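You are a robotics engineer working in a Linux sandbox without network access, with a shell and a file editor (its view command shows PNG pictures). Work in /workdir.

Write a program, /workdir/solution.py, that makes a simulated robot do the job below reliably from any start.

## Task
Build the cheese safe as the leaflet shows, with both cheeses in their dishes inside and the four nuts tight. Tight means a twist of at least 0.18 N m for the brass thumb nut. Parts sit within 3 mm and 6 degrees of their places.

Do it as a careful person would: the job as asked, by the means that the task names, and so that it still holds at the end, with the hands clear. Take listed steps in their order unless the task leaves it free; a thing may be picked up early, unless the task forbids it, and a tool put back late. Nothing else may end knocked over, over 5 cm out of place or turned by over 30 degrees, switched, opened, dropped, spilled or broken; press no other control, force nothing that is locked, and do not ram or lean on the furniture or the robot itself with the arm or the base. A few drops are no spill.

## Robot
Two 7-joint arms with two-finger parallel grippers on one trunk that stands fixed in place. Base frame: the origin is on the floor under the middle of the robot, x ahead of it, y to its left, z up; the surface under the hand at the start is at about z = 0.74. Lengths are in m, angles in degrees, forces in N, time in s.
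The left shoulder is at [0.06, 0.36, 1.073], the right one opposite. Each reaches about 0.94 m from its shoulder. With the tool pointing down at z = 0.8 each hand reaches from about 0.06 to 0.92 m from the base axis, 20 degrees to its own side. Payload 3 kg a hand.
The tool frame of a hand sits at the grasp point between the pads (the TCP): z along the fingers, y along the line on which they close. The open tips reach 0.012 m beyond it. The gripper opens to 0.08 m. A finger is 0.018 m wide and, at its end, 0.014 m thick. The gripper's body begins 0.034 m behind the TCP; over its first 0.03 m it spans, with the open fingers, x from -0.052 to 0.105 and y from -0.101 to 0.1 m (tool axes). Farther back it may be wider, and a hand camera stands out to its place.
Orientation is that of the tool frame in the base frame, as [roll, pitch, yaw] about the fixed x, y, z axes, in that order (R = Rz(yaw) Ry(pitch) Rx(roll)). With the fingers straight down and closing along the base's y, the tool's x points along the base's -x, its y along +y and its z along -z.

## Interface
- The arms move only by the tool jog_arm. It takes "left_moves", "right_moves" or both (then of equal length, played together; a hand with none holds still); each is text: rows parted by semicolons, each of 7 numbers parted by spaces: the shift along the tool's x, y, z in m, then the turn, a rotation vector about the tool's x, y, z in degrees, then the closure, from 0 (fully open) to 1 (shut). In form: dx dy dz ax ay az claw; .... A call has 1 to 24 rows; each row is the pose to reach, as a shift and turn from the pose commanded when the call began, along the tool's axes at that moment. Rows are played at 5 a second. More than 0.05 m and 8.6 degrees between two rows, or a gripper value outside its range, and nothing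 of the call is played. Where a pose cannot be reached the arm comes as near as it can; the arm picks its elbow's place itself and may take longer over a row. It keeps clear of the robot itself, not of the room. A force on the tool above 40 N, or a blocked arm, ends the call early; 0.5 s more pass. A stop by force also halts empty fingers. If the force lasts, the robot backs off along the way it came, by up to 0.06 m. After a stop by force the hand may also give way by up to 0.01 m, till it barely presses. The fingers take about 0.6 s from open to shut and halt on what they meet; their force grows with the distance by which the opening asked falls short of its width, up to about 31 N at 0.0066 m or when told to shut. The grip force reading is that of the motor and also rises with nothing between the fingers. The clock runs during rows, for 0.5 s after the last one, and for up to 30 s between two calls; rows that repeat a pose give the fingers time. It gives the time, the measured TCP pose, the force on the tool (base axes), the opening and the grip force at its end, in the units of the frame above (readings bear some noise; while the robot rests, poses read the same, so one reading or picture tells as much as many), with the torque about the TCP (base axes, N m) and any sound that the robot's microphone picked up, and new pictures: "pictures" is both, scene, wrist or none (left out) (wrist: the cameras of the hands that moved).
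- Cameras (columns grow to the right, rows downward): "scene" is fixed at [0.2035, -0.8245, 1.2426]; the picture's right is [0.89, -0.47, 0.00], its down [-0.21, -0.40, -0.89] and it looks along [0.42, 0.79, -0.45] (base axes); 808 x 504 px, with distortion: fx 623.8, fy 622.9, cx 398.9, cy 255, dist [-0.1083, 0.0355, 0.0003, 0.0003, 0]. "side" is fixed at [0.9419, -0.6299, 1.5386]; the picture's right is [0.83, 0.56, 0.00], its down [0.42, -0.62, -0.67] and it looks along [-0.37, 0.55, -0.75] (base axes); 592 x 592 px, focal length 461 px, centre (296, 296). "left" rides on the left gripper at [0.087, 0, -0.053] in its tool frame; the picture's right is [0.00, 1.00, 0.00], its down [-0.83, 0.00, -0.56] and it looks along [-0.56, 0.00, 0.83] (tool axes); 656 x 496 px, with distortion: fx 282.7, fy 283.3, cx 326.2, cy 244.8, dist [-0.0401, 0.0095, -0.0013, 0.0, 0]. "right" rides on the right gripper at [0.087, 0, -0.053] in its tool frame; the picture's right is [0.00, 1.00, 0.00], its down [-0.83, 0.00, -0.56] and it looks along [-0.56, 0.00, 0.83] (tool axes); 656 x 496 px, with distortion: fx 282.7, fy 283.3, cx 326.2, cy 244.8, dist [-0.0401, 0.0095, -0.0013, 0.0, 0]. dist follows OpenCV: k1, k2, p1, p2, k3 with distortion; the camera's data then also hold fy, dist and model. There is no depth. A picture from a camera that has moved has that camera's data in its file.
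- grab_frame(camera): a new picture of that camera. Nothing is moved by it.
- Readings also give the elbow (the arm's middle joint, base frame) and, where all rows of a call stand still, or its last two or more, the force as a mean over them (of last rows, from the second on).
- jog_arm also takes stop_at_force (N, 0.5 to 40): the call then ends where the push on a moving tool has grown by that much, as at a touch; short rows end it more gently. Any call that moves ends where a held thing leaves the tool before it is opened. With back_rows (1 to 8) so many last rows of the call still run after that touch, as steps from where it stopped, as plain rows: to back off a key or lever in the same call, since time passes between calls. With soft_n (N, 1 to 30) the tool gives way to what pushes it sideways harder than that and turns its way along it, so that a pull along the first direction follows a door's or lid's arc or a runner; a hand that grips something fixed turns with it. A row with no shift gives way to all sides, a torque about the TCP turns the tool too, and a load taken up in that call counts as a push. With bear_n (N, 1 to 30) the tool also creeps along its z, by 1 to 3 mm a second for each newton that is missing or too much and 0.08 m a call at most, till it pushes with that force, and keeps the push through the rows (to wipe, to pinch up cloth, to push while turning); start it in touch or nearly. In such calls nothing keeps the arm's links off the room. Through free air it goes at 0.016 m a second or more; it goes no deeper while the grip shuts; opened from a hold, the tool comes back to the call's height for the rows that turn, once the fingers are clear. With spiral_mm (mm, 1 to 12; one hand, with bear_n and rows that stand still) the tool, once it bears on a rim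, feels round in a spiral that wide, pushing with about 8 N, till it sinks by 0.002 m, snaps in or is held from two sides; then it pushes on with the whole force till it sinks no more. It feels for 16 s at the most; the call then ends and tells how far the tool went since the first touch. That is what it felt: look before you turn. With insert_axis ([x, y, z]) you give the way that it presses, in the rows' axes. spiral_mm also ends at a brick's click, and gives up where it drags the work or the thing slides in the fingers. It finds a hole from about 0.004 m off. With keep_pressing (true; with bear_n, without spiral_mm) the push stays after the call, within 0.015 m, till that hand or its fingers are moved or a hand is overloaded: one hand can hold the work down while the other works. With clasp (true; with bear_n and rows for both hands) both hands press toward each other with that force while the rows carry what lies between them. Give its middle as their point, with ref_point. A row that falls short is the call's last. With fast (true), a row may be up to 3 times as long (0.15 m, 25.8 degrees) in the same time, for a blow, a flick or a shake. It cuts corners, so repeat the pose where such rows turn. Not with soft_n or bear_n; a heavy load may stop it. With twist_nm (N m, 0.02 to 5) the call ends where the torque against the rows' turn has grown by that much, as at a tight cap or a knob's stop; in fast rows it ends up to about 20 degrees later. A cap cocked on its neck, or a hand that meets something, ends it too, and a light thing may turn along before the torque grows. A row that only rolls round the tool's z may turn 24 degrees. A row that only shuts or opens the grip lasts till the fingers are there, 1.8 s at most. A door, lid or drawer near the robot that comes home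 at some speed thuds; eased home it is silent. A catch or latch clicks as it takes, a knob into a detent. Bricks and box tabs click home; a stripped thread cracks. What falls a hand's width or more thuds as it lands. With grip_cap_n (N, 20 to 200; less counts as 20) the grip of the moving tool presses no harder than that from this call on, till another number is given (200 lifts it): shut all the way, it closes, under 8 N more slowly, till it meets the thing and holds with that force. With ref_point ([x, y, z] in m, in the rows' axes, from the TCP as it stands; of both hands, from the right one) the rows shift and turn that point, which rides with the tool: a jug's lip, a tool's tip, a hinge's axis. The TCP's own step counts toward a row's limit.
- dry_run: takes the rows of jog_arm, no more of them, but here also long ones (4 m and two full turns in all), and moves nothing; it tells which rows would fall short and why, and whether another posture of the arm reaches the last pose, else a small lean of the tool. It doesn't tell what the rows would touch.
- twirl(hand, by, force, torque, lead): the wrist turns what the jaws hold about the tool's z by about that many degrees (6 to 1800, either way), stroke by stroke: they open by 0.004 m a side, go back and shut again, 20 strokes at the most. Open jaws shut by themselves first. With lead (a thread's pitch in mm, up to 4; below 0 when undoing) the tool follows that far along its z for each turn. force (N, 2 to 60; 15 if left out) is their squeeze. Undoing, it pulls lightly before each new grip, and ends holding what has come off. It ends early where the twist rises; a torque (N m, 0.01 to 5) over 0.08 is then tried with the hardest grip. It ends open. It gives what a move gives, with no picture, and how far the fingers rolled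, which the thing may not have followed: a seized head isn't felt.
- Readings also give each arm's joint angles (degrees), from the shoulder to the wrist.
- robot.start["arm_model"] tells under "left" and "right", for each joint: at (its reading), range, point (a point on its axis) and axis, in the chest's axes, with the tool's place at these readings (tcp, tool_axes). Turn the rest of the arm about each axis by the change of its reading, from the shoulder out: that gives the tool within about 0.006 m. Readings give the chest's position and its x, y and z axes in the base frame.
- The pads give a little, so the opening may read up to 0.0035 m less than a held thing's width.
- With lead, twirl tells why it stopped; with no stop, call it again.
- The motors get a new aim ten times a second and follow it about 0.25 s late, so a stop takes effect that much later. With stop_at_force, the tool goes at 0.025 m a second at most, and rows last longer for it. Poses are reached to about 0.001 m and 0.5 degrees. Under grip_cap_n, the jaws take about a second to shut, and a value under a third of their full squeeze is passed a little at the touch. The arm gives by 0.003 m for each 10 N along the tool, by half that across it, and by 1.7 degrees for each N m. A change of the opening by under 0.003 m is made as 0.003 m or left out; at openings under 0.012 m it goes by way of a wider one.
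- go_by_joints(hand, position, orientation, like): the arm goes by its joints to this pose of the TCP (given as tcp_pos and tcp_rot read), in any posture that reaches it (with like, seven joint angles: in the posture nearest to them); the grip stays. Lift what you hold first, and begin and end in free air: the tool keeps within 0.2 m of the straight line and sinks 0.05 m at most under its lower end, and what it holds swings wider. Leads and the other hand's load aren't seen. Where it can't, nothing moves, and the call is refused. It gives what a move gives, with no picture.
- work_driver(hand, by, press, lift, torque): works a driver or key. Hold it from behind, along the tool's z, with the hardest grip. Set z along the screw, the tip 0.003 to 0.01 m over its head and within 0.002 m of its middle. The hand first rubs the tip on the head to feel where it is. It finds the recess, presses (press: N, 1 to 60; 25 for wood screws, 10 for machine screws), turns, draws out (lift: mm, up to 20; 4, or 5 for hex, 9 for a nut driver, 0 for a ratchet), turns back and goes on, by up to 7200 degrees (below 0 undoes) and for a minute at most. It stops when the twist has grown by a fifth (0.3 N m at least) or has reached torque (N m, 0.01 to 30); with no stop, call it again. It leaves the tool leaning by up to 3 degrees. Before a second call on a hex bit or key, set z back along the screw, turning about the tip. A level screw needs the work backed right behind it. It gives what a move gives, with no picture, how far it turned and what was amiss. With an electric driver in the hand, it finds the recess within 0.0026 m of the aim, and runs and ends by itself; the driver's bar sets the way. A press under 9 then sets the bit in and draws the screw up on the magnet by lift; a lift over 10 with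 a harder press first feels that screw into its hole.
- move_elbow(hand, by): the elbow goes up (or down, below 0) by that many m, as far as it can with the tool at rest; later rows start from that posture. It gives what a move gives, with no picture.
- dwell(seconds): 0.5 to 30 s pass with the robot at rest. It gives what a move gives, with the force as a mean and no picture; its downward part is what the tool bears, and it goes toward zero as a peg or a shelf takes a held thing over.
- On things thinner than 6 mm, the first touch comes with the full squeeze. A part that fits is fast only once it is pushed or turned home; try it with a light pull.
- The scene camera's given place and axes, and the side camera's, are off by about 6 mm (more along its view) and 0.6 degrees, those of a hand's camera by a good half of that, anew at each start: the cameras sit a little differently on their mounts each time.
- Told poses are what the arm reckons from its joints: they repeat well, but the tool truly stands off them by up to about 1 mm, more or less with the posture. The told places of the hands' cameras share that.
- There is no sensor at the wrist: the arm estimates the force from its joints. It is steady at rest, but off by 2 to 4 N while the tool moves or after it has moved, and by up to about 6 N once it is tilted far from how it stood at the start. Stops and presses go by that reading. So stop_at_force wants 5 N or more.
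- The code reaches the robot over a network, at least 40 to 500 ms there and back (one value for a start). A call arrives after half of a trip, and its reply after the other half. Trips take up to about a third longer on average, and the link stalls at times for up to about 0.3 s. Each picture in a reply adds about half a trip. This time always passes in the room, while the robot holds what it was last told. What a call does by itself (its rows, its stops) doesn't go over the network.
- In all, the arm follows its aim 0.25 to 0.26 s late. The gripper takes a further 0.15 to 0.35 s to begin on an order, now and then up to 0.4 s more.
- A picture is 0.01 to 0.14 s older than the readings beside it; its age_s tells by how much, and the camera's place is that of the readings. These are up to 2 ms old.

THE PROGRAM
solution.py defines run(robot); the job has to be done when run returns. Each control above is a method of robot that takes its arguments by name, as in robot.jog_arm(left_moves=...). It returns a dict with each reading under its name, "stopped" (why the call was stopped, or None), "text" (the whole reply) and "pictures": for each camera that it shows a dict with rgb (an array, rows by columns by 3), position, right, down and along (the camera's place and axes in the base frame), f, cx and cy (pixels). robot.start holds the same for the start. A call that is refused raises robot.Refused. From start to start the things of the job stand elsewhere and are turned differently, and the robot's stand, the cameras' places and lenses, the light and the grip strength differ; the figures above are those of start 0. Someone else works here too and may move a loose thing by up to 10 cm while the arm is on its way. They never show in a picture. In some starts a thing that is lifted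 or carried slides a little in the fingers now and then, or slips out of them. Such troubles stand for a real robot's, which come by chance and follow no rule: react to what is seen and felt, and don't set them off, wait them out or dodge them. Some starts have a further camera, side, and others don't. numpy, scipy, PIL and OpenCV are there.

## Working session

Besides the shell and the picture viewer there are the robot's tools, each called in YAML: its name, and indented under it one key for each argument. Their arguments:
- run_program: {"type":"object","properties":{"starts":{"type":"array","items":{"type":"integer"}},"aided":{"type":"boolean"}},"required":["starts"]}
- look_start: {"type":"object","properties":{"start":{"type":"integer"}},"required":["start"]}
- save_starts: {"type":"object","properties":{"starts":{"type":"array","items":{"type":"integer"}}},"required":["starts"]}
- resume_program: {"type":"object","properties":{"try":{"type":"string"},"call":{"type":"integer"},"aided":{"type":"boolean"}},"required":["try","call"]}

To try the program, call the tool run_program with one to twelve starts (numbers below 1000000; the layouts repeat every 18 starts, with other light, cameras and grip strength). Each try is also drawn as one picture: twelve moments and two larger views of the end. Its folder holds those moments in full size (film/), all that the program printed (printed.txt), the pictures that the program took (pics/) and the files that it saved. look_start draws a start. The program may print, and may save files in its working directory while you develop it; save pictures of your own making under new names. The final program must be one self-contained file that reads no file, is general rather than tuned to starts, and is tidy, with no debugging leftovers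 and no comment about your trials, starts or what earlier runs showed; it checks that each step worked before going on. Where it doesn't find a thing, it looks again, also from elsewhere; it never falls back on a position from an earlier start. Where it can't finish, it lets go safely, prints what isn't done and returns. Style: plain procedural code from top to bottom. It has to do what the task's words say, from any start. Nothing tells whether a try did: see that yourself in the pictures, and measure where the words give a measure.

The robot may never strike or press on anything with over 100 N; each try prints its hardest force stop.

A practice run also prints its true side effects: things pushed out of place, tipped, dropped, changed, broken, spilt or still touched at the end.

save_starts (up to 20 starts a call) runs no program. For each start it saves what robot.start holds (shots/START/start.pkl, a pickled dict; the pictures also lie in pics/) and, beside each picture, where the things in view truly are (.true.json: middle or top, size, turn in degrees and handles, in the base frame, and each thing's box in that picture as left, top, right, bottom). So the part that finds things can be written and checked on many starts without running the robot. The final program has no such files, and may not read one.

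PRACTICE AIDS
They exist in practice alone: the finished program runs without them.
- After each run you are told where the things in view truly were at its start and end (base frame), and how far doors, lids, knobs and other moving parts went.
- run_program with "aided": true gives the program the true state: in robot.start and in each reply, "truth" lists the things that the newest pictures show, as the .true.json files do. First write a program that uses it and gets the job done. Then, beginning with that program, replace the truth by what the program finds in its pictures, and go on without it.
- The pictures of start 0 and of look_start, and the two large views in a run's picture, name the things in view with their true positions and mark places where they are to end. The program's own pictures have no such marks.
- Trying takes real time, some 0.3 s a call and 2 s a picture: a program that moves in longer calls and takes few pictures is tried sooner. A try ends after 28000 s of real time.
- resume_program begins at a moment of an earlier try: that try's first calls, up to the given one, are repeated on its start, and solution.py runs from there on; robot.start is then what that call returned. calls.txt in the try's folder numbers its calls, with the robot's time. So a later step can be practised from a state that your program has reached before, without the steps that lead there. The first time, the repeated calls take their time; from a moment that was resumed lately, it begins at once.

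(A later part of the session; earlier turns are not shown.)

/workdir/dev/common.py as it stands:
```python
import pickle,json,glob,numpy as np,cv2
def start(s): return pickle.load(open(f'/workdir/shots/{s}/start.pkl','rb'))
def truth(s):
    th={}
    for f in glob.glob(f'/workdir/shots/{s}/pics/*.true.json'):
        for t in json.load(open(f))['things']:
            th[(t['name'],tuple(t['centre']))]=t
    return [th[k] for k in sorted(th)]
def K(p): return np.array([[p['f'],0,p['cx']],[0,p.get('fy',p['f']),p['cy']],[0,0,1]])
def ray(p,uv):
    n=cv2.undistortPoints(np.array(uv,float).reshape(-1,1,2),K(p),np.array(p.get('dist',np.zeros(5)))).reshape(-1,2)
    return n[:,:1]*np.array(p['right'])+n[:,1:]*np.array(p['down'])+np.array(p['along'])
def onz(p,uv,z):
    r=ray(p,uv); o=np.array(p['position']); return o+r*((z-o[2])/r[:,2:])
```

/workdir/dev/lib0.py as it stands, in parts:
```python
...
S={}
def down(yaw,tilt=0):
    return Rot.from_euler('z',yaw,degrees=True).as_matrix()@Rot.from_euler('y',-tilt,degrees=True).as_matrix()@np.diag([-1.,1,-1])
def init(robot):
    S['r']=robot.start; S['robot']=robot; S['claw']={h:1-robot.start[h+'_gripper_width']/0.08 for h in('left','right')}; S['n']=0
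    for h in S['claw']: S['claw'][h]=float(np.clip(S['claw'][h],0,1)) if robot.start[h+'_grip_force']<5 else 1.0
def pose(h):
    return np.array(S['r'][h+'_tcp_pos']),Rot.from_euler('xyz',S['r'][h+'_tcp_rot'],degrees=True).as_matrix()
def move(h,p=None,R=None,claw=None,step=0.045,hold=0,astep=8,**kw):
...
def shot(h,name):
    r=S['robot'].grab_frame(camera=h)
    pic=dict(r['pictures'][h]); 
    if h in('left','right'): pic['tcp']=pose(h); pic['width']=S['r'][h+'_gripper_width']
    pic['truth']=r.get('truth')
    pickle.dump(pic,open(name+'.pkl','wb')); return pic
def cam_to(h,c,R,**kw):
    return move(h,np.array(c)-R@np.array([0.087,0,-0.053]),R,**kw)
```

```bash
cd /workdir; ls runs/003_start0 runs/003_start0/pics; cat runs/003_start0/calls.txt | head -8 | cut -c1-200; python3 - <<'E'
import pickle,cv2,glob
f=glob.glob('runs/003_start0/**/leaf0.pkl',recursive=True)[0]
im=pickle.load(open(f,'rb'))['rgb'][::-1,::-1,::-1]
cv2.imwrite('dev/v.png',cv2.resize(im,None,fx=2,fy=2,interpolation=cv2.INTER_CUBIC))
E
```

```text
runs/003_start0:
base.pkl
calls.txt
film
film.png
leaf0.pkl
leaf1.pkl
leaf2.pkl
leaf3.pkl
leaf4.pkl
leaf5.pkl
pan.pkl
pics
post.pkl
post2.pkl
printed.txt
solution.py

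runs/003_start0/pics:
000_left.json
000_left.png
000_right.json
000_right.png
000_scene.json
000_scene.png
000_side.json
000_side.png
005_right.json
005_right.png
007_right.json
007_right.png
009_right.json
009_right.png
011_right.json
011_right.png
013_right.json
013_right.png
016_right.json
016_right.png
021_left.json
021_left.png
026_left.json
026_left.png
030_left.json
030_left.png
035_left.json
035_left.png
1 1.8 s jog_arm
2 3.0 s jog_arm
3 6.1 s jog_arm
4 6.2 s grab_frame
5 7.0 s jog_arm
6 7.3 s grab_frame
7 8.3 s jog_arm
8 8.4 s grab_frame
```

View /workdir/dev/v.png

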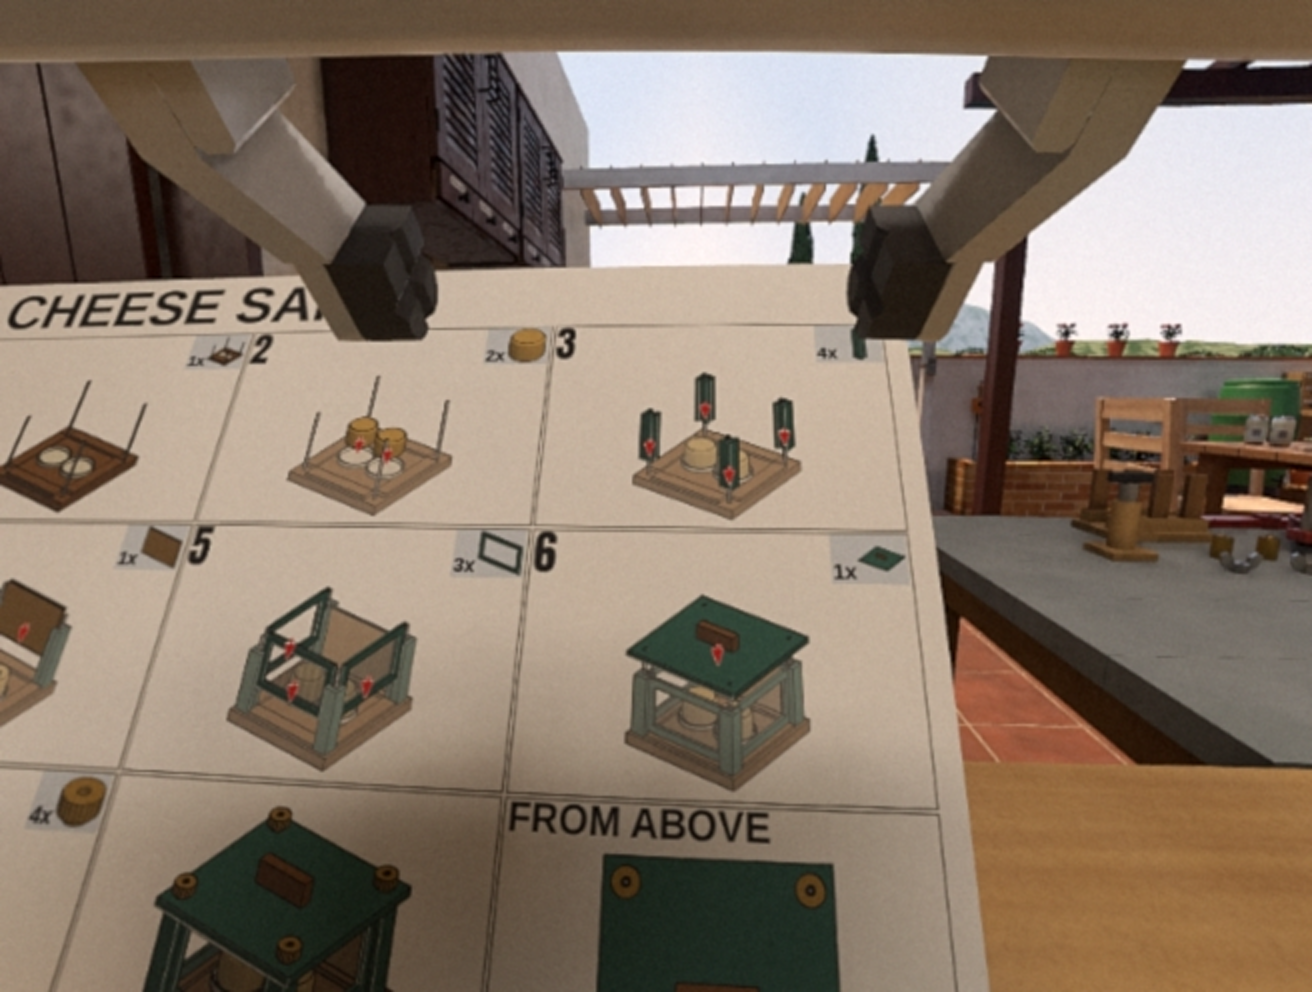

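```bash
cd /workdir; cat > dev/show.py <<'E'
import sys,pickle,cv2,numpy as np
# usage: show.py scale ncols file[:x0,y0,x1,y1] ...
sc=float(sys.argv[1]); nc=int(sys.argv[2]); ims=[]
for a in sys.argv[3:]:
    f,*c=a.split(':')
    im=pickle.load(open(f,'rb'))['rgb'][:,:,::-1] if f.endswith('pkl') else cv2.imread(f)
    if c and c[0]:
        x0,y0,x1,y1=map(int,c[0].split(',')); im=im[y0:y1,x0:x1]
    if len(c)>1 and 'r' in c[1]: im=im[::-1,::-1]
    if len(c)>1 and 'g' in c[1]: im=(255*(im/255.)**0.6).astype(np.uint8)
    ims.append(cv2.resize(im,None,fx=sc,fy=sc,interpolation=cv2.INTER_CUBIC if sc>1 else cv2.INTER_AREA))
H=max(i.shape[0] for i in ims); W=max(i.shape[1] for i in ims)
ims=[cv2.copyMakeBorder(i,0,H-i.shape[0],0,W-i.shape[1],0) for i in ims]
while len(ims)%nc: ims.append(np.zeros_like(ims[0]))
cv2.imwrite('/workdir/dev/v.png',np.vstack([np.hstack(ims[i:i+nc]) for i in range(0,len(ims),nc)]))
E
R=runs/003_start0; python3 dev/show.py 1.25 2 $R/base.pkl::g $R/post.pkl::g $R/post2.pkl::g $R/pan.pkl::g
```

```text
(no output)
```

View /workdir/dev/v.png

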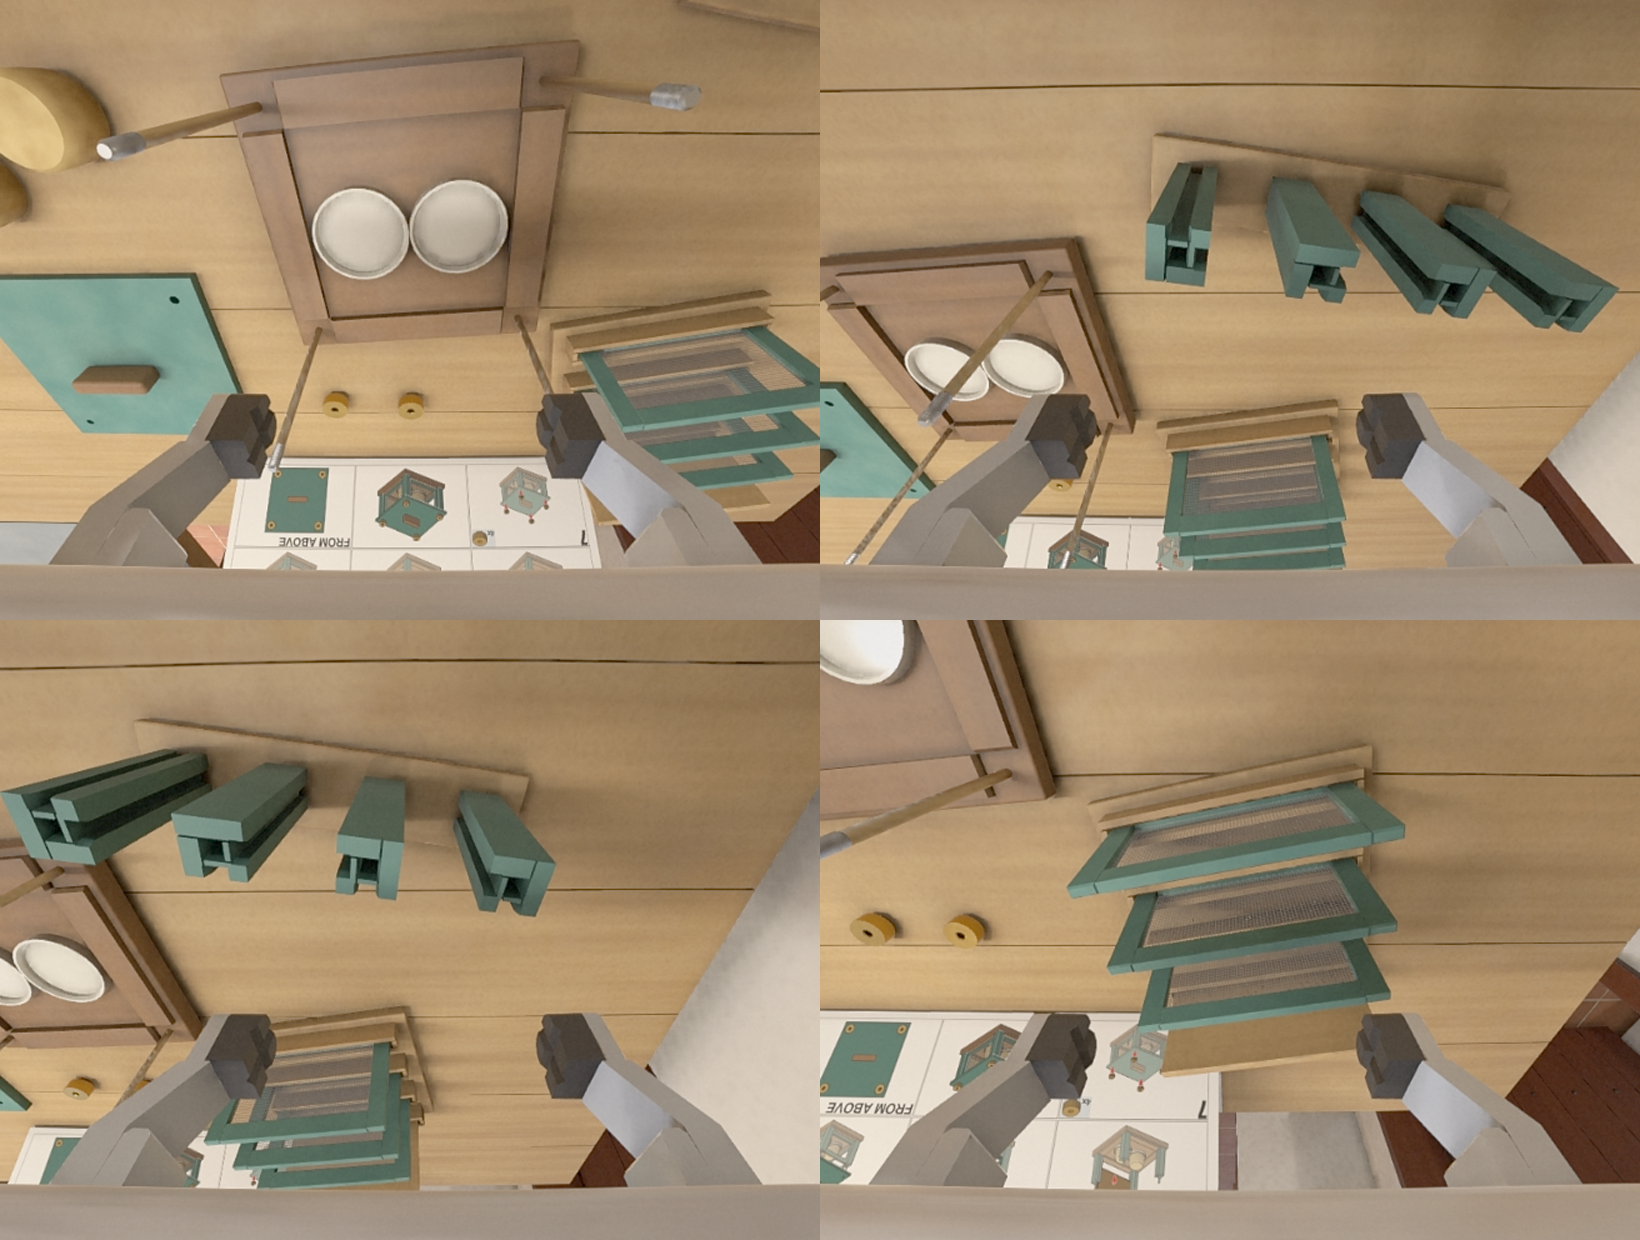

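```bash
cd /workdir; python3 - <<'E'
import sys; sys.path.insert(0,'dev')
from common import *
p=start(8)['pictures']['scene']; print(onz(p,[(535,296),(427,237)],0.74))
p=start(7)['pictures']['scene']; print(onz(p,[(510*808/640,263*1.26),(418*808/640,214*1.26)],0.74))
for t in truth(8): print(t['name'],t['centre'],t['yaw'])
E
```

```text
[[ 0.8394016  -0.26384098  0.74      ]
 [ 0.87108527  0.14651393  0.74      ]]
[[ 0.85460869 -0.17666663  0.74      ]
 [ 0.80604487  0.13545431  0.74      ]]
back board [0.761, 0.242, 0.798] -118.0
brass thumb nut [0.358, -0.157, 0.748] -41.0
brass thumb nut [0.635, -0.027, 0.748] -93.0
brass thumb nut [0.64, -0.449, 0.748] 22.0
brass thumb nut [0.728, -0.126, 0.748] -31.0
cheese safe base [0.411, 0.037, 0.813] 110.0
cheese safe roof [0.659, -0.282, 0.758] -100.0
corner post [0.441, 0.235, 0.802] 90.0
corner post [0.441, 0.293, 0.802] 0.0
corner post [0.442, 0.351, 0.802] -90.0
corner post [0.442, 0.409, 0.802] -90.0
gauze panel [0.633, 0.308, 0.798] -118.0
gauze panel [0.676, 0.286, 0.798] -118.0
gauze panel [0.718, 0.264, 0.798] -118.0
small cured cheese [0.467, -0.361, 0.759] 70.0
small cured cheese [0.684, 0.071, 0.759] -109.0
```

```bash
cd /workdir; cat dev/lib0.py > solution.py; cat >> solution.py <<'E'
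def run(robot):
    init(robot)
    move('left',[0.45,0.5,1.1],down(0))
    move('right',[0.6,-0.2,1.1],down(0))
    i=0
    for y in (-0.13,0.0):
        for x,z in ((0.775,0.86),(0.81,0.95)):
            r=cam_to('right',[x,y,z],down(-4,40))
            print(pose('right')[0])
            shot('right','leaf%d'%i); i+=1
    move('right',[0.6,-0.3,1.05],down(0))
    for n,c,yaw in (('roof',[0.6,-0.282,0.93],0),('roof2',[0.55,-0.35,0.87],0),('nut',[0.61,-0.449,0.84],0),('nut2',[0.55,-0.449,0.82],0),('cheese',[0.37,-0.36,0.87],0)):
        cam_to('right',[c[0],c[1],0.95],down(yaw))
        cam_to('right',c,down(yaw)); shot('right',n)
        cam_to('right',[c[0],c[1],0.95],down(yaw))
    move('right',[0.5,-0.5,1.1],down(0))
    for n,c,yaw in (('base',[0.36,0.02,0.97],20),('base2',[0.31,0.09,0.97],20),('base3',[0.42,-0.02,0.97],20),('base4',[0.411,0.037,1.05],20),('post',[0.43,0.293,0.93],0),('post2',[0.38,0.351,0.93],0),('pan',[0.58,0.335,0.93],-28),('pan2',[0.70,0.27,0.93],-28)):
        cam_to('left',[c[0],c[1],1.05],down(yaw))
        cam_to('left',c,down(yaw)); shot('left',n)
        cam_to('left',[c[0],c[1],1.05],down(yaw))
E
```

```text
(no output)
```

run_program:
  starts: [8]

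```text
start 8: the program ran to its end; ended at 65 s after 64 calls; force stops 0; side effects: none; picture: runs/004_start8/film.png
truly, at the start (base frame, m): cheese safe base middle [0.411, 0.037, 0.813], turned 110.0 degrees; corner post middle [0.442, 0.409, 0.802], turned -90.0 degrees; corner post middle [0.442, 0.351, 0.802], turned -90.0 degrees; corner post middle [0.441, 0.293, 0.802], turned 0.0 degrees; corner post middle [0.441, 0.235, 0.802], turned 90.0 degrees; gauze panel middle [0.633, 0.308, 0.798], turned -118.0 degrees; gauze panel middle [0.676, 0.286, 0.798], turned -118.0 degrees; gauze panel middle [0.718, 0.264, 0.798], turned -118.0 degrees; back board middle [0.761, 0.242, 0.798], turned -118.0 degrees; small cured cheese middle [0.684, 0.071, 0.759], turned -109.0 degrees; small cured cheese middle [0.467, -0.361, 0.759], turned 70.0 degrees; cheese safe roof middle [0.659, -0.282, 0.758], turned -100.0 degrees; brass thumb nut middle [0.64, -0.449, 0.748], turned 22.0 degrees; brass thumb nut middle [0.358, -0.157, 0.748], turned -41.0 degrees; brass thumb nut middle [0.728, -0.126, 0.748], turned -31.0 degrees; brass thumb nut middle [0.635, -0.027, 0.748], turned -93.0 degrees
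truly, at the end (base frame, m): cheese safe base middle [0.411, 0.037, 0.813], turned 110.0 degrees; corner post middle [0.442, 0.409, 0.802], turned -90.0 degrees; corner post middle [0.442, 0.351, 0.802], turned -90.0 degrees; corner post middle [0.441, 0.293, 0.802], turned 0.0 degrees; corner post middle [0.441, 0.235, 0.802], turned 90.0 degrees; gauze panel middle [0.633, 0.308, 0.798], turned -118.0 degrees; gauze panel middle [0.676, 0.286, 0.798], turned -118.0 degrees; gauze panel middle [0.718, 0.264, 0.798], turned -118.0 degrees; back board middle [0.761, 0.242, 0.798], turned -118.0 degrees; small cured cheese middle [0.684, 0.071, 0.759], turned -109.0 degrees; small cured cheese middle [0.467, -0.361, 0.759], turned 70.0 degrees; cheese safe roof middle [0.659, -0.282, 0.758], turned -100.0 degrees; brass thumb nut middle [0.64, -0.449, 0.748], turned 22.0 degrees; brass thumb nut middle [0.358, -0.157, 0.748], turned -41.0 degrees; brass thumb nut middle [0.728, -0.126, 0.748], turned -31.0 degrees; brass thumb nut middle [0.635, -0.027, 0.748], turned -93.0 degrees
[ 0.8758 -0.1365  0.8766]
[ 0.9101 -0.1363  0.9646]
[ 0.875  -0.0076  0.8764]
[ 0.897  -0.0075  0.9348]
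```

```bash
cd /workdir; R=runs/004_start8; python3 dev/show.py 1.5 2 $R/leaf0.pkl:0,0,656,400:rg $R/leaf2.pkl:0,0,656,400:rg $R/leaf1.pkl:0,0,656,400:rg $R/leaf3.pkl:0,0,656,400:rg
```

```text
(no output)
```

View /workdir/dev/v.png

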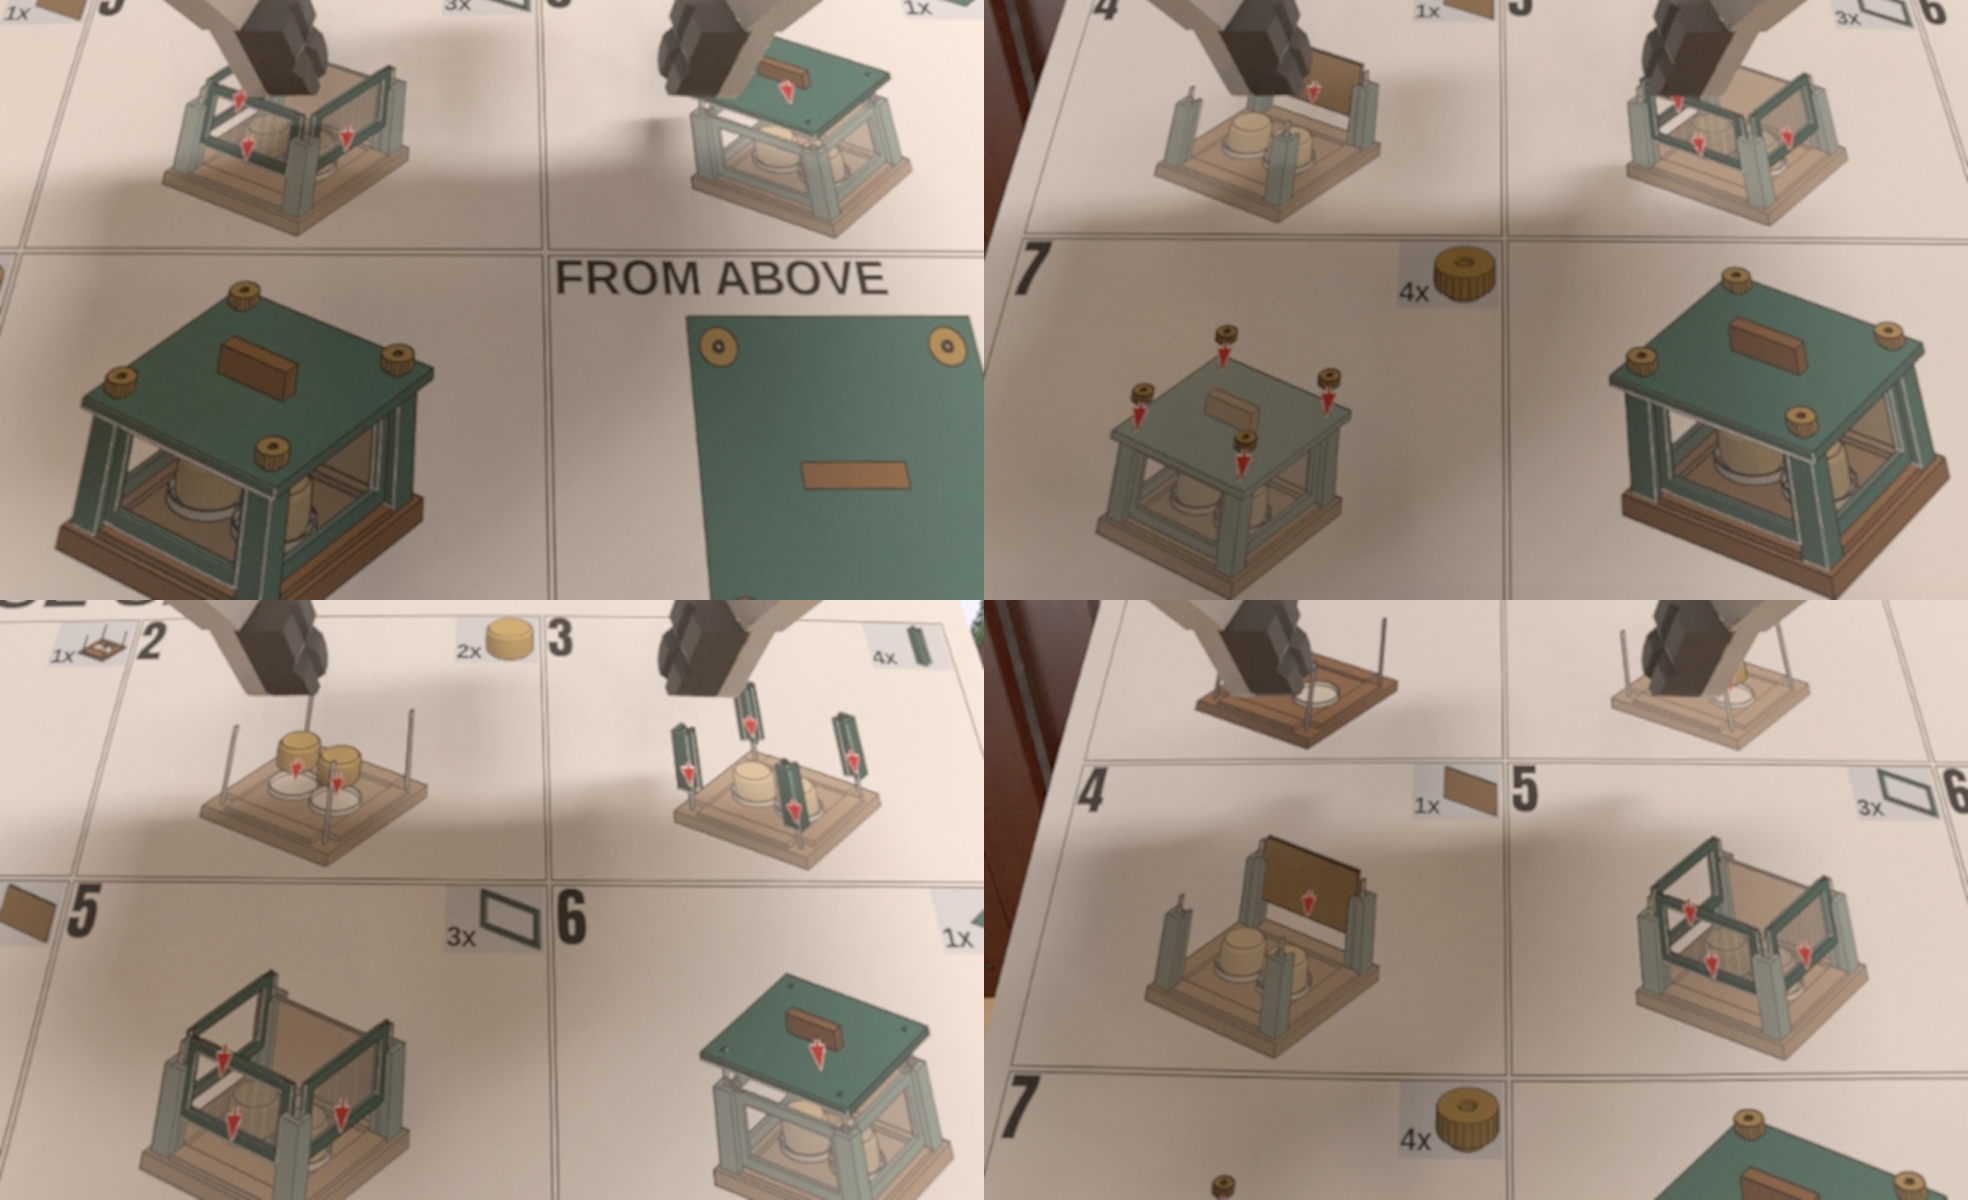

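```bash
cd /workdir; cat >> dev/common.py <<'E'
def proj(p,X):
    X=np.asarray(X,float); d=X-np.array(p['position'])
    z=d@np.array(p['along']); x=d@np.array(p['right'])/z; y=d@np.array(p['down'])/z
    k1,k2,p1,p2,k3=p.get('dist',np.zeros(5)); r2=x*x+y*y; g=1+k1*r2+k2*r2*r2
    return np.stack([p['f']*(x*g+2*p1*x*y+p2*(r2+2*x*x))+p['cx'],p.get('fy',p['f'])*(y*g+p1*(r2+2*y*y)+2*p2*x*y)+p['cy']],-1)
def ortho(p,c,yaw,z,half,res,grid=0.01,gam=0.7):
    n=int(round(half/res)); a=np.arange(-n,n+1)*res; u,v=np.meshgrid(a,-a); cs,sn=np.cos(np.radians(yaw)),np.sin(np.radians(yaw))
    X=np.stack([c[0]+u*cs-v*sn,c[1]+u*sn+v*cs,0*u+z],-1); m=proj(p,X).astype(np.float32)
    im=cv2.remap(p['rgb'][:,:,::-1].copy(),m[...,0],m[...,1],cv2.INTER_CUBIC)
    im=(255*(im/255.)**gam).astype(np.uint8)
    if grid:
        for g in np.arange(-int(half/grid),int(half/grid)+1)*grid:
            for h in np.arange(-int(half/grid),int(half/grid)+1)*grid:
                cv2.circle(im,(int(round(n+g/res)),int(round(n+h/res))),1,(0,0,255) if abs(g)>1e-9 and abs(h)>1e-9 else (255,0,0),-1)
    return im
def L(f): return pickle.load(open(f,'rb'))
E
python3 - <<'E'
import sys; sys.path.insert(0,'dev')
from common import *
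R='runs/004_start8/'
cv2.imwrite('dev/v.png',np.hstack([ortho(L(R+n+'.pkl'),(0.411,0.037),110,0.759,0.115,0.00025) for n in('base','base3')]))
E
```

```text
(no output)
```

View /workdir/dev/v.png

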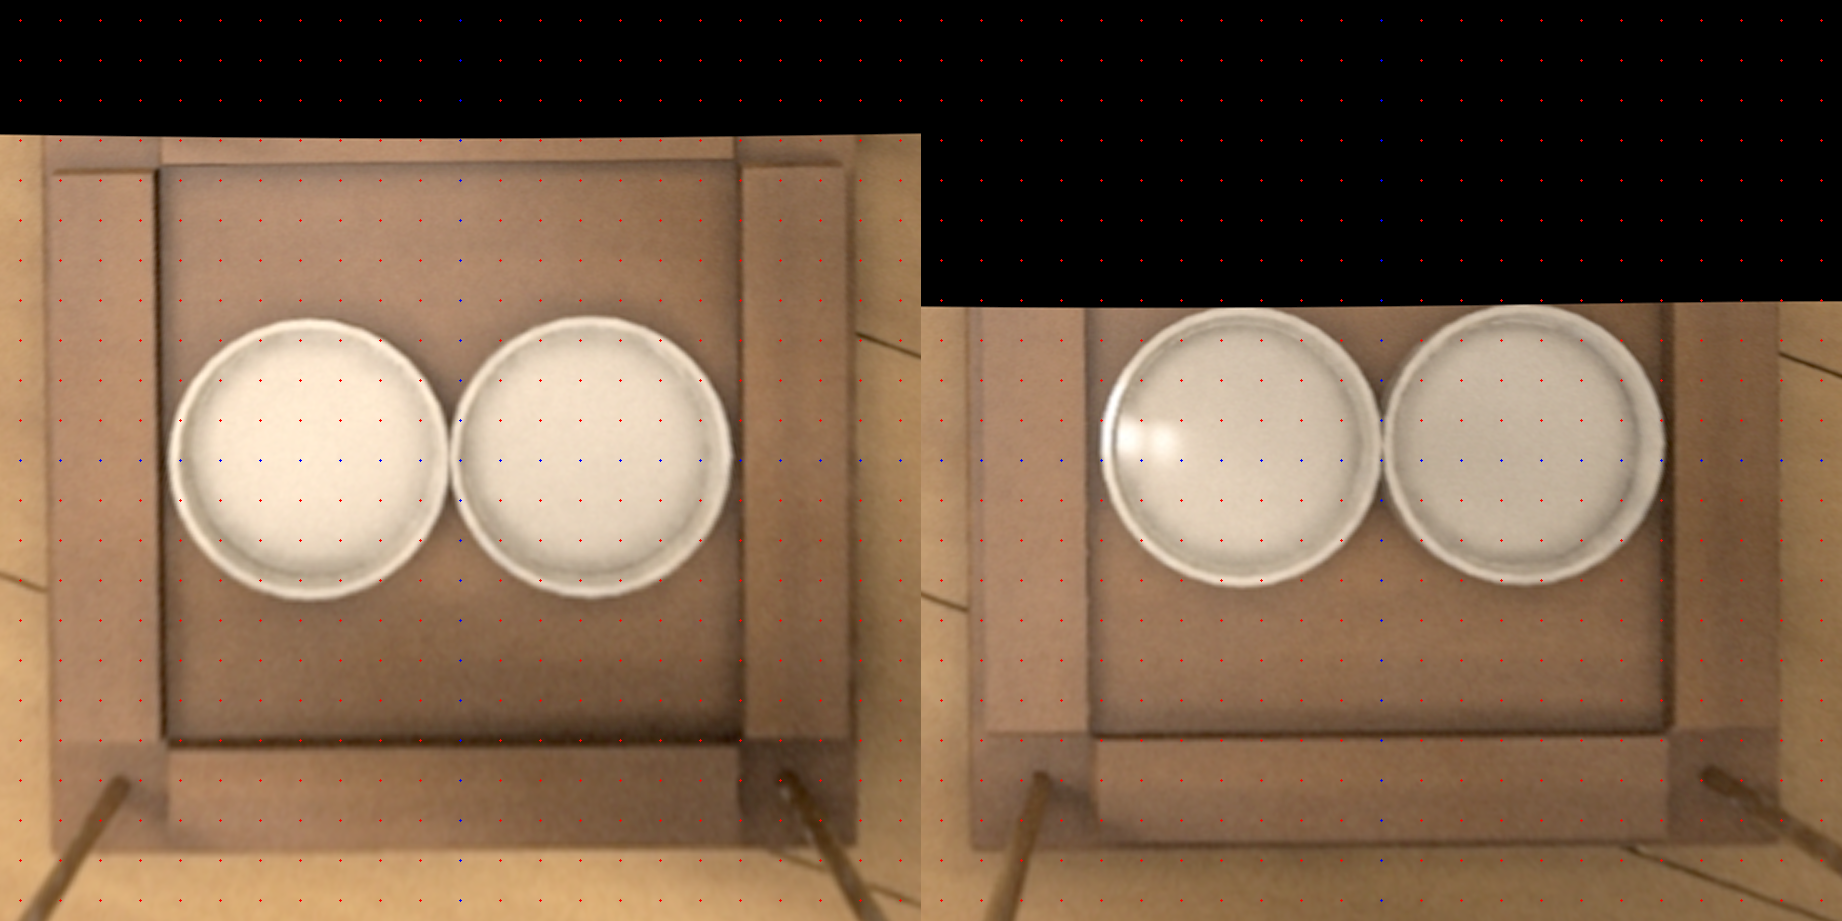

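```bash
cd /workdir; python3 - <<'E'
import sys; sys.path.insert(0,'dev')
from common import *
R='runs/004_start8/'
a=[ortho(L(R+'post.pkl'),(0.441,0.293),0,0.852,0.02,0.0001,0.005,0.5),ortho(L(R+'post2.pkl'),(0.442,0.351),-90,0.852,0.02,0.0001,0.005,0.5),ortho(L(R+'nut.pkl'),(0.64,-0.449),0,0.756,0.02,0.0001,0.005),ortho(L(R+'nut2.pkl'),(0.64,-0.449),0,0.756,0.02,0.0001,0.005)]
b=[cv2.resize((255*(L(R+n+'.pkl')['rgb'][:340,:,::-1]/255.)**0.7).astype(np.uint8),(802,416)) for n in('post2','pan','roof2','base2')]
cv2.imwrite('dev/v.png',np.vstack([np.hstack(a),np.hstack(b[:2]),np.hstack(b[2:])]))
E
```

```text
(no output)
```

View /workdir/dev/v.png

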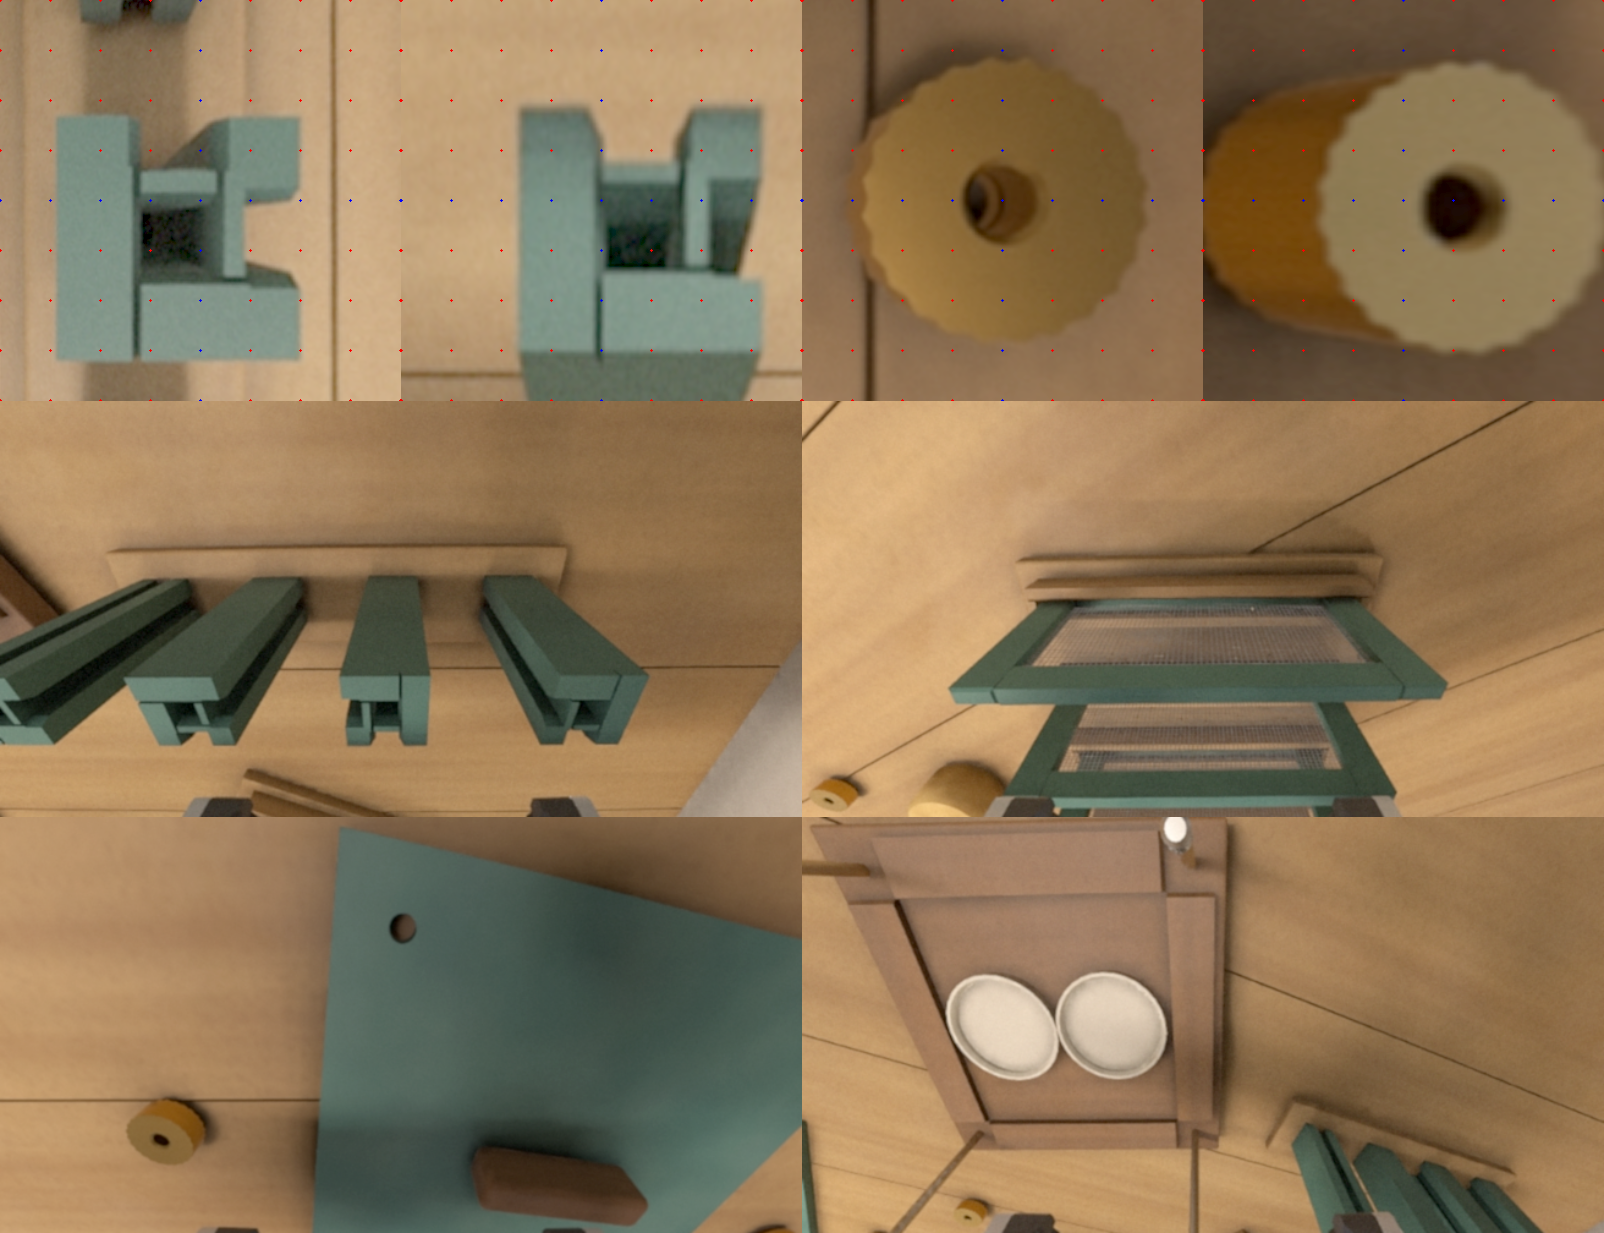

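```bash
cd /workdir
cat dev/lib0.py > solution.py; cat >> solution.py <<'E'
def run(robot):
    init(robot)
    T=[t for t in robot.start['truth'] if 'base' in t['name']][0]
    c=np.array(T['centre'][:2]); by=T['yaw']
    for h,sg in (('left',1),('right',-1)):
        o='right' if h=='left' else 'left'
        move(o,[0.4,-0.45*sg,1.1],down(0))
        az=np.degrees(np.arctan2(c[1]-0.36*sg,c[0]-0.06))
        i=0
        for yaw,z,tilt,dx,dy in ((0,1.08,0,0,0),(0,.95,0,0,0),(45,.95,0,0,0),(90,.95,0,0,0),(90,1.08,0,0,0),(-45,.95,0,0,0),(-90,.95,0,0,0),(-90,1.08,0,0,0),(0,.95,-20,-.03,0),(0,.97,15,-0.0,0),(0,1.0,0,-.08,0.08),(0,1.0,0,-.08,-0.08)):
            if abs(yaw)==45: move(h,None,down(az))
            move(h,[c[0]+dx,c[1]+dy,z],down(az+yaw,tilt),hold=2)
            shot(h,'cal_%s%d'%(h,i)); i+=1
        print(h,S['r'][h+'_joint angles'])
    # look at the right hand with the left one
    move('right',[0.5,-0.12,1.05],down(0))
    Rl=down(-90,50)
    move('left',[0.5,0.2,1.15],down(-45,25))
    cam_to('left',[0.48,0.17,1.09],Rl); p=shot('left','hand1'); print(pose('right'))
    move('right',[0.5,-0.12,1.05],down(90)); shot('left','hand2')
    move('right',[0.5,-0.12,1.05],down(0))
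    move('left',[0.4,0.45,1.1],down(0))
    for a in (150,200,230,-130,-150):
        print(a,robot.dry_run(right_moves='0 0 0 0 0 %f 0;0 0 0 0 0 %f 0'%(-a/2,-a))['text'][:300].replace('\n',' | '))
    move('right',[0.4,-0.45,1.1],down(0))
    # pinch the two rims and slide
    yaw=(by+90+90)%180-90
    move('left',[c[0],c[1],0.98],down(yaw),claw=0.62,hold=3)
    move('left',[c[0],c[1],0.80],down(yaw))
    r=move('left',[c[0],c[1],0.765],down(yaw),step=0.003,stop_at_force=6); print(pose('left')[0],r['left_ft_force'])
    move('left',pose('left')[0]+[0,0,0.002],down(yaw)); print(pose('left')[0],S['r']['left_ft_force'])
    r=move('left',claw=1,hold=4); print(r['left_gripper_width'],r['left_grip_force'],r['left_ft_force'])
    shot('left','pinch')
    r=move('left',pose('left')[0]+[-0.12,0.0,0.001],down(yaw),step=0.008); print(r['left_gripper_width'],r['left_ft_force'],pose('left')[0])
    move('left',claw=0.62,hold=4)
    move('left',pose('left')[0]+[0,0,0.2])
E
```

```text
(no output)
```

run_program:
  starts: [0]
  aided: true

```text
start 0: the program ran to its end; ended at 107 s after 77 calls; force stops 0; side effects: none; picture: runs/005_start0/film.png
truly, at the start (base frame, m): cheese safe base middle [0.648, 0.021, 0.813], turned -86.0 degrees; corner post middle [0.528, 0.373, 0.802], turned -98.0 degrees; corner post middle [0.52, 0.316, 0.802], turned -98.0 degrees; corner post middle [0.511, 0.259, 0.802], turned -8.0 degrees; corner post middle [0.503, 0.201, 0.802], turned 82.0 degrees; gauze panel middle [0.746, 0.24, 0.798], turned -79.0 degrees; gauze panel middle [0.794, 0.249, 0.798], turned -79.0 degrees; gauze panel middle [0.841, 0.258, 0.798], turned -79.0 degrees; back board middle [0.888, 0.267, 0.798], turned -79.0 degrees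; small cured cheese middle [0.576, -0.201, 0.759], turned 151.0 degrees; small cured cheese middle [0.618, -0.286, 0.759], turned 86.0 degrees; cheese safe roof middle [0.795, -0.26, 0.758], turned -90.0 degrees; brass thumb nut middle [0.454, -0.313, 0.748], turned 54.0 degrees; brass thumb nut middle [0.645, -0.432, 0.748], turned -113.0 degrees; brass thumb nut middle [0.846, -0.058, 0.748], turned 8.0 degrees; brass thumb nut middle [0.848, 0.021, 0.748], turned 100.0 degrees
truly, at the end (base frame, m): cheese safe base middle [0.529, 0.022, 0.813], turned -86.0 degrees; corner post middle [0.528, 0.373, 0.802], turned -98.0 degrees; corner post middle [0.52, 0.316, 0.802], turned -98.0 degrees; corner post middle [0.511, 0.259, 0.802], turned -8.0 degrees; corner post middle [0.503, 0.201, 0.802], turned 82.0 degrees; gauze panel middle [0.746, 0.24, 0.798], turned -79.0 degrees; gauze panel middle [0.794, 0.249, 0.798], turned -79.0 degrees; gauze panel middle [0.841, 0.258, 0.798], turned -79.0 degrees; back board middle [0.888, 0.267, 0.798], turned -79.0 degrees; small cured cheese middle [0.576, -0.201, 0.759], turned 151.0 degrees; small cured cheese middle [0.618, -0.286, 0.759], turned 86.0 degrees; cheese safe roof middle [0.795, -0.26, 0.758], turned -90.0 degrees; brass thumb nut middle [0.454, -0.313, 0.748], turned 54.0 degrees; brass thumb nut middle [0.645, -0.432, 0.748], turned -113.0 degrees; brass thumb nut middle [0.846, -0.058, 0.748], turned 8.0 degrees; brass thumb nut middle [0.848, 0.021, 0.748], turned 100.0 degrees
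left [25.8, 23.4, 15.7, 98.2, -7.0, 59.3, 13.6]
right [16.0, 11.9, 15.3, 114.6, -3.7, 54.0, -0.1]
(array([ 0.5004, -0.1203,  1.0502]), array([[-0.99999238,  0.00348454, -0.00175749],
       [ 0.00349065,  0.99998784, -0.00348454],
       [ 0.00174533, -0.00349065, -0.99999238]]))
150 every row is in reach
200 every row is in reach
230 every row is in reach
-130 every row is in reach
-150 right hand would fall short: row 2 (row 2: joint 2, 7 at its end (1 is at the shoulder); short by 0.002 m and 9.0 degrees; another posture of the arm reaches the last pose)
stopped stopped in row 11 (left hand): the force on the tool changed by as much as was asked; the commanded pose now lies on the row's line, as far along as the tool got
[0.6482 0.0202 0.7765] [1.9, 0.8, 1.2]
[0.6482 0.0204 0.7785] [3.2, 1.0, 1.2]
0.0092 30.9 [3.7, 0.9, 1.0]
0.0092 [4.7, 1.2, 2.6] [0.529  0.0223 0.7789]
```

```bash
cd /workdir; python3 - <<'E'
import sys; sys.path.insert(0,'dev')
from common import *
R='runs/005_start0/'
out=[]
for n in('hand1','hand2'):
    p=L(R+n+'.pkl'); a=np.arange(-320,320)*0.0004; u,v=np.meshgrid(a,-a)
    X=np.stack([0.5004+u,-0.1203+0*u,1.0502+0.07+v],-1); m=proj(p,X).astype(np.float32)
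    im=cv2.remap(p['rgb'][:,:,::-1].copy(),m[...,0],m[...,1],cv2.INTER_CUBIC)
    for g in range(-12,13):
        for h in range(-5,20):
            cv2.circle(im,(320+g*25,int(320+175-h*25)),1,(0,0,255) if g and h else (255,0,0),-1)
    out.append(im); print(p['position'])
out.append(cv2.resize(L(R+'pinch.pkl')['rgb'][:,80:576,::-1],(640,640)))
cv2.imwrite('dev/v.png',np.hstack(out))
E
```

```text
[0.4803 0.1706 1.0911]
[0.4803 0.1707 1.0911]
```

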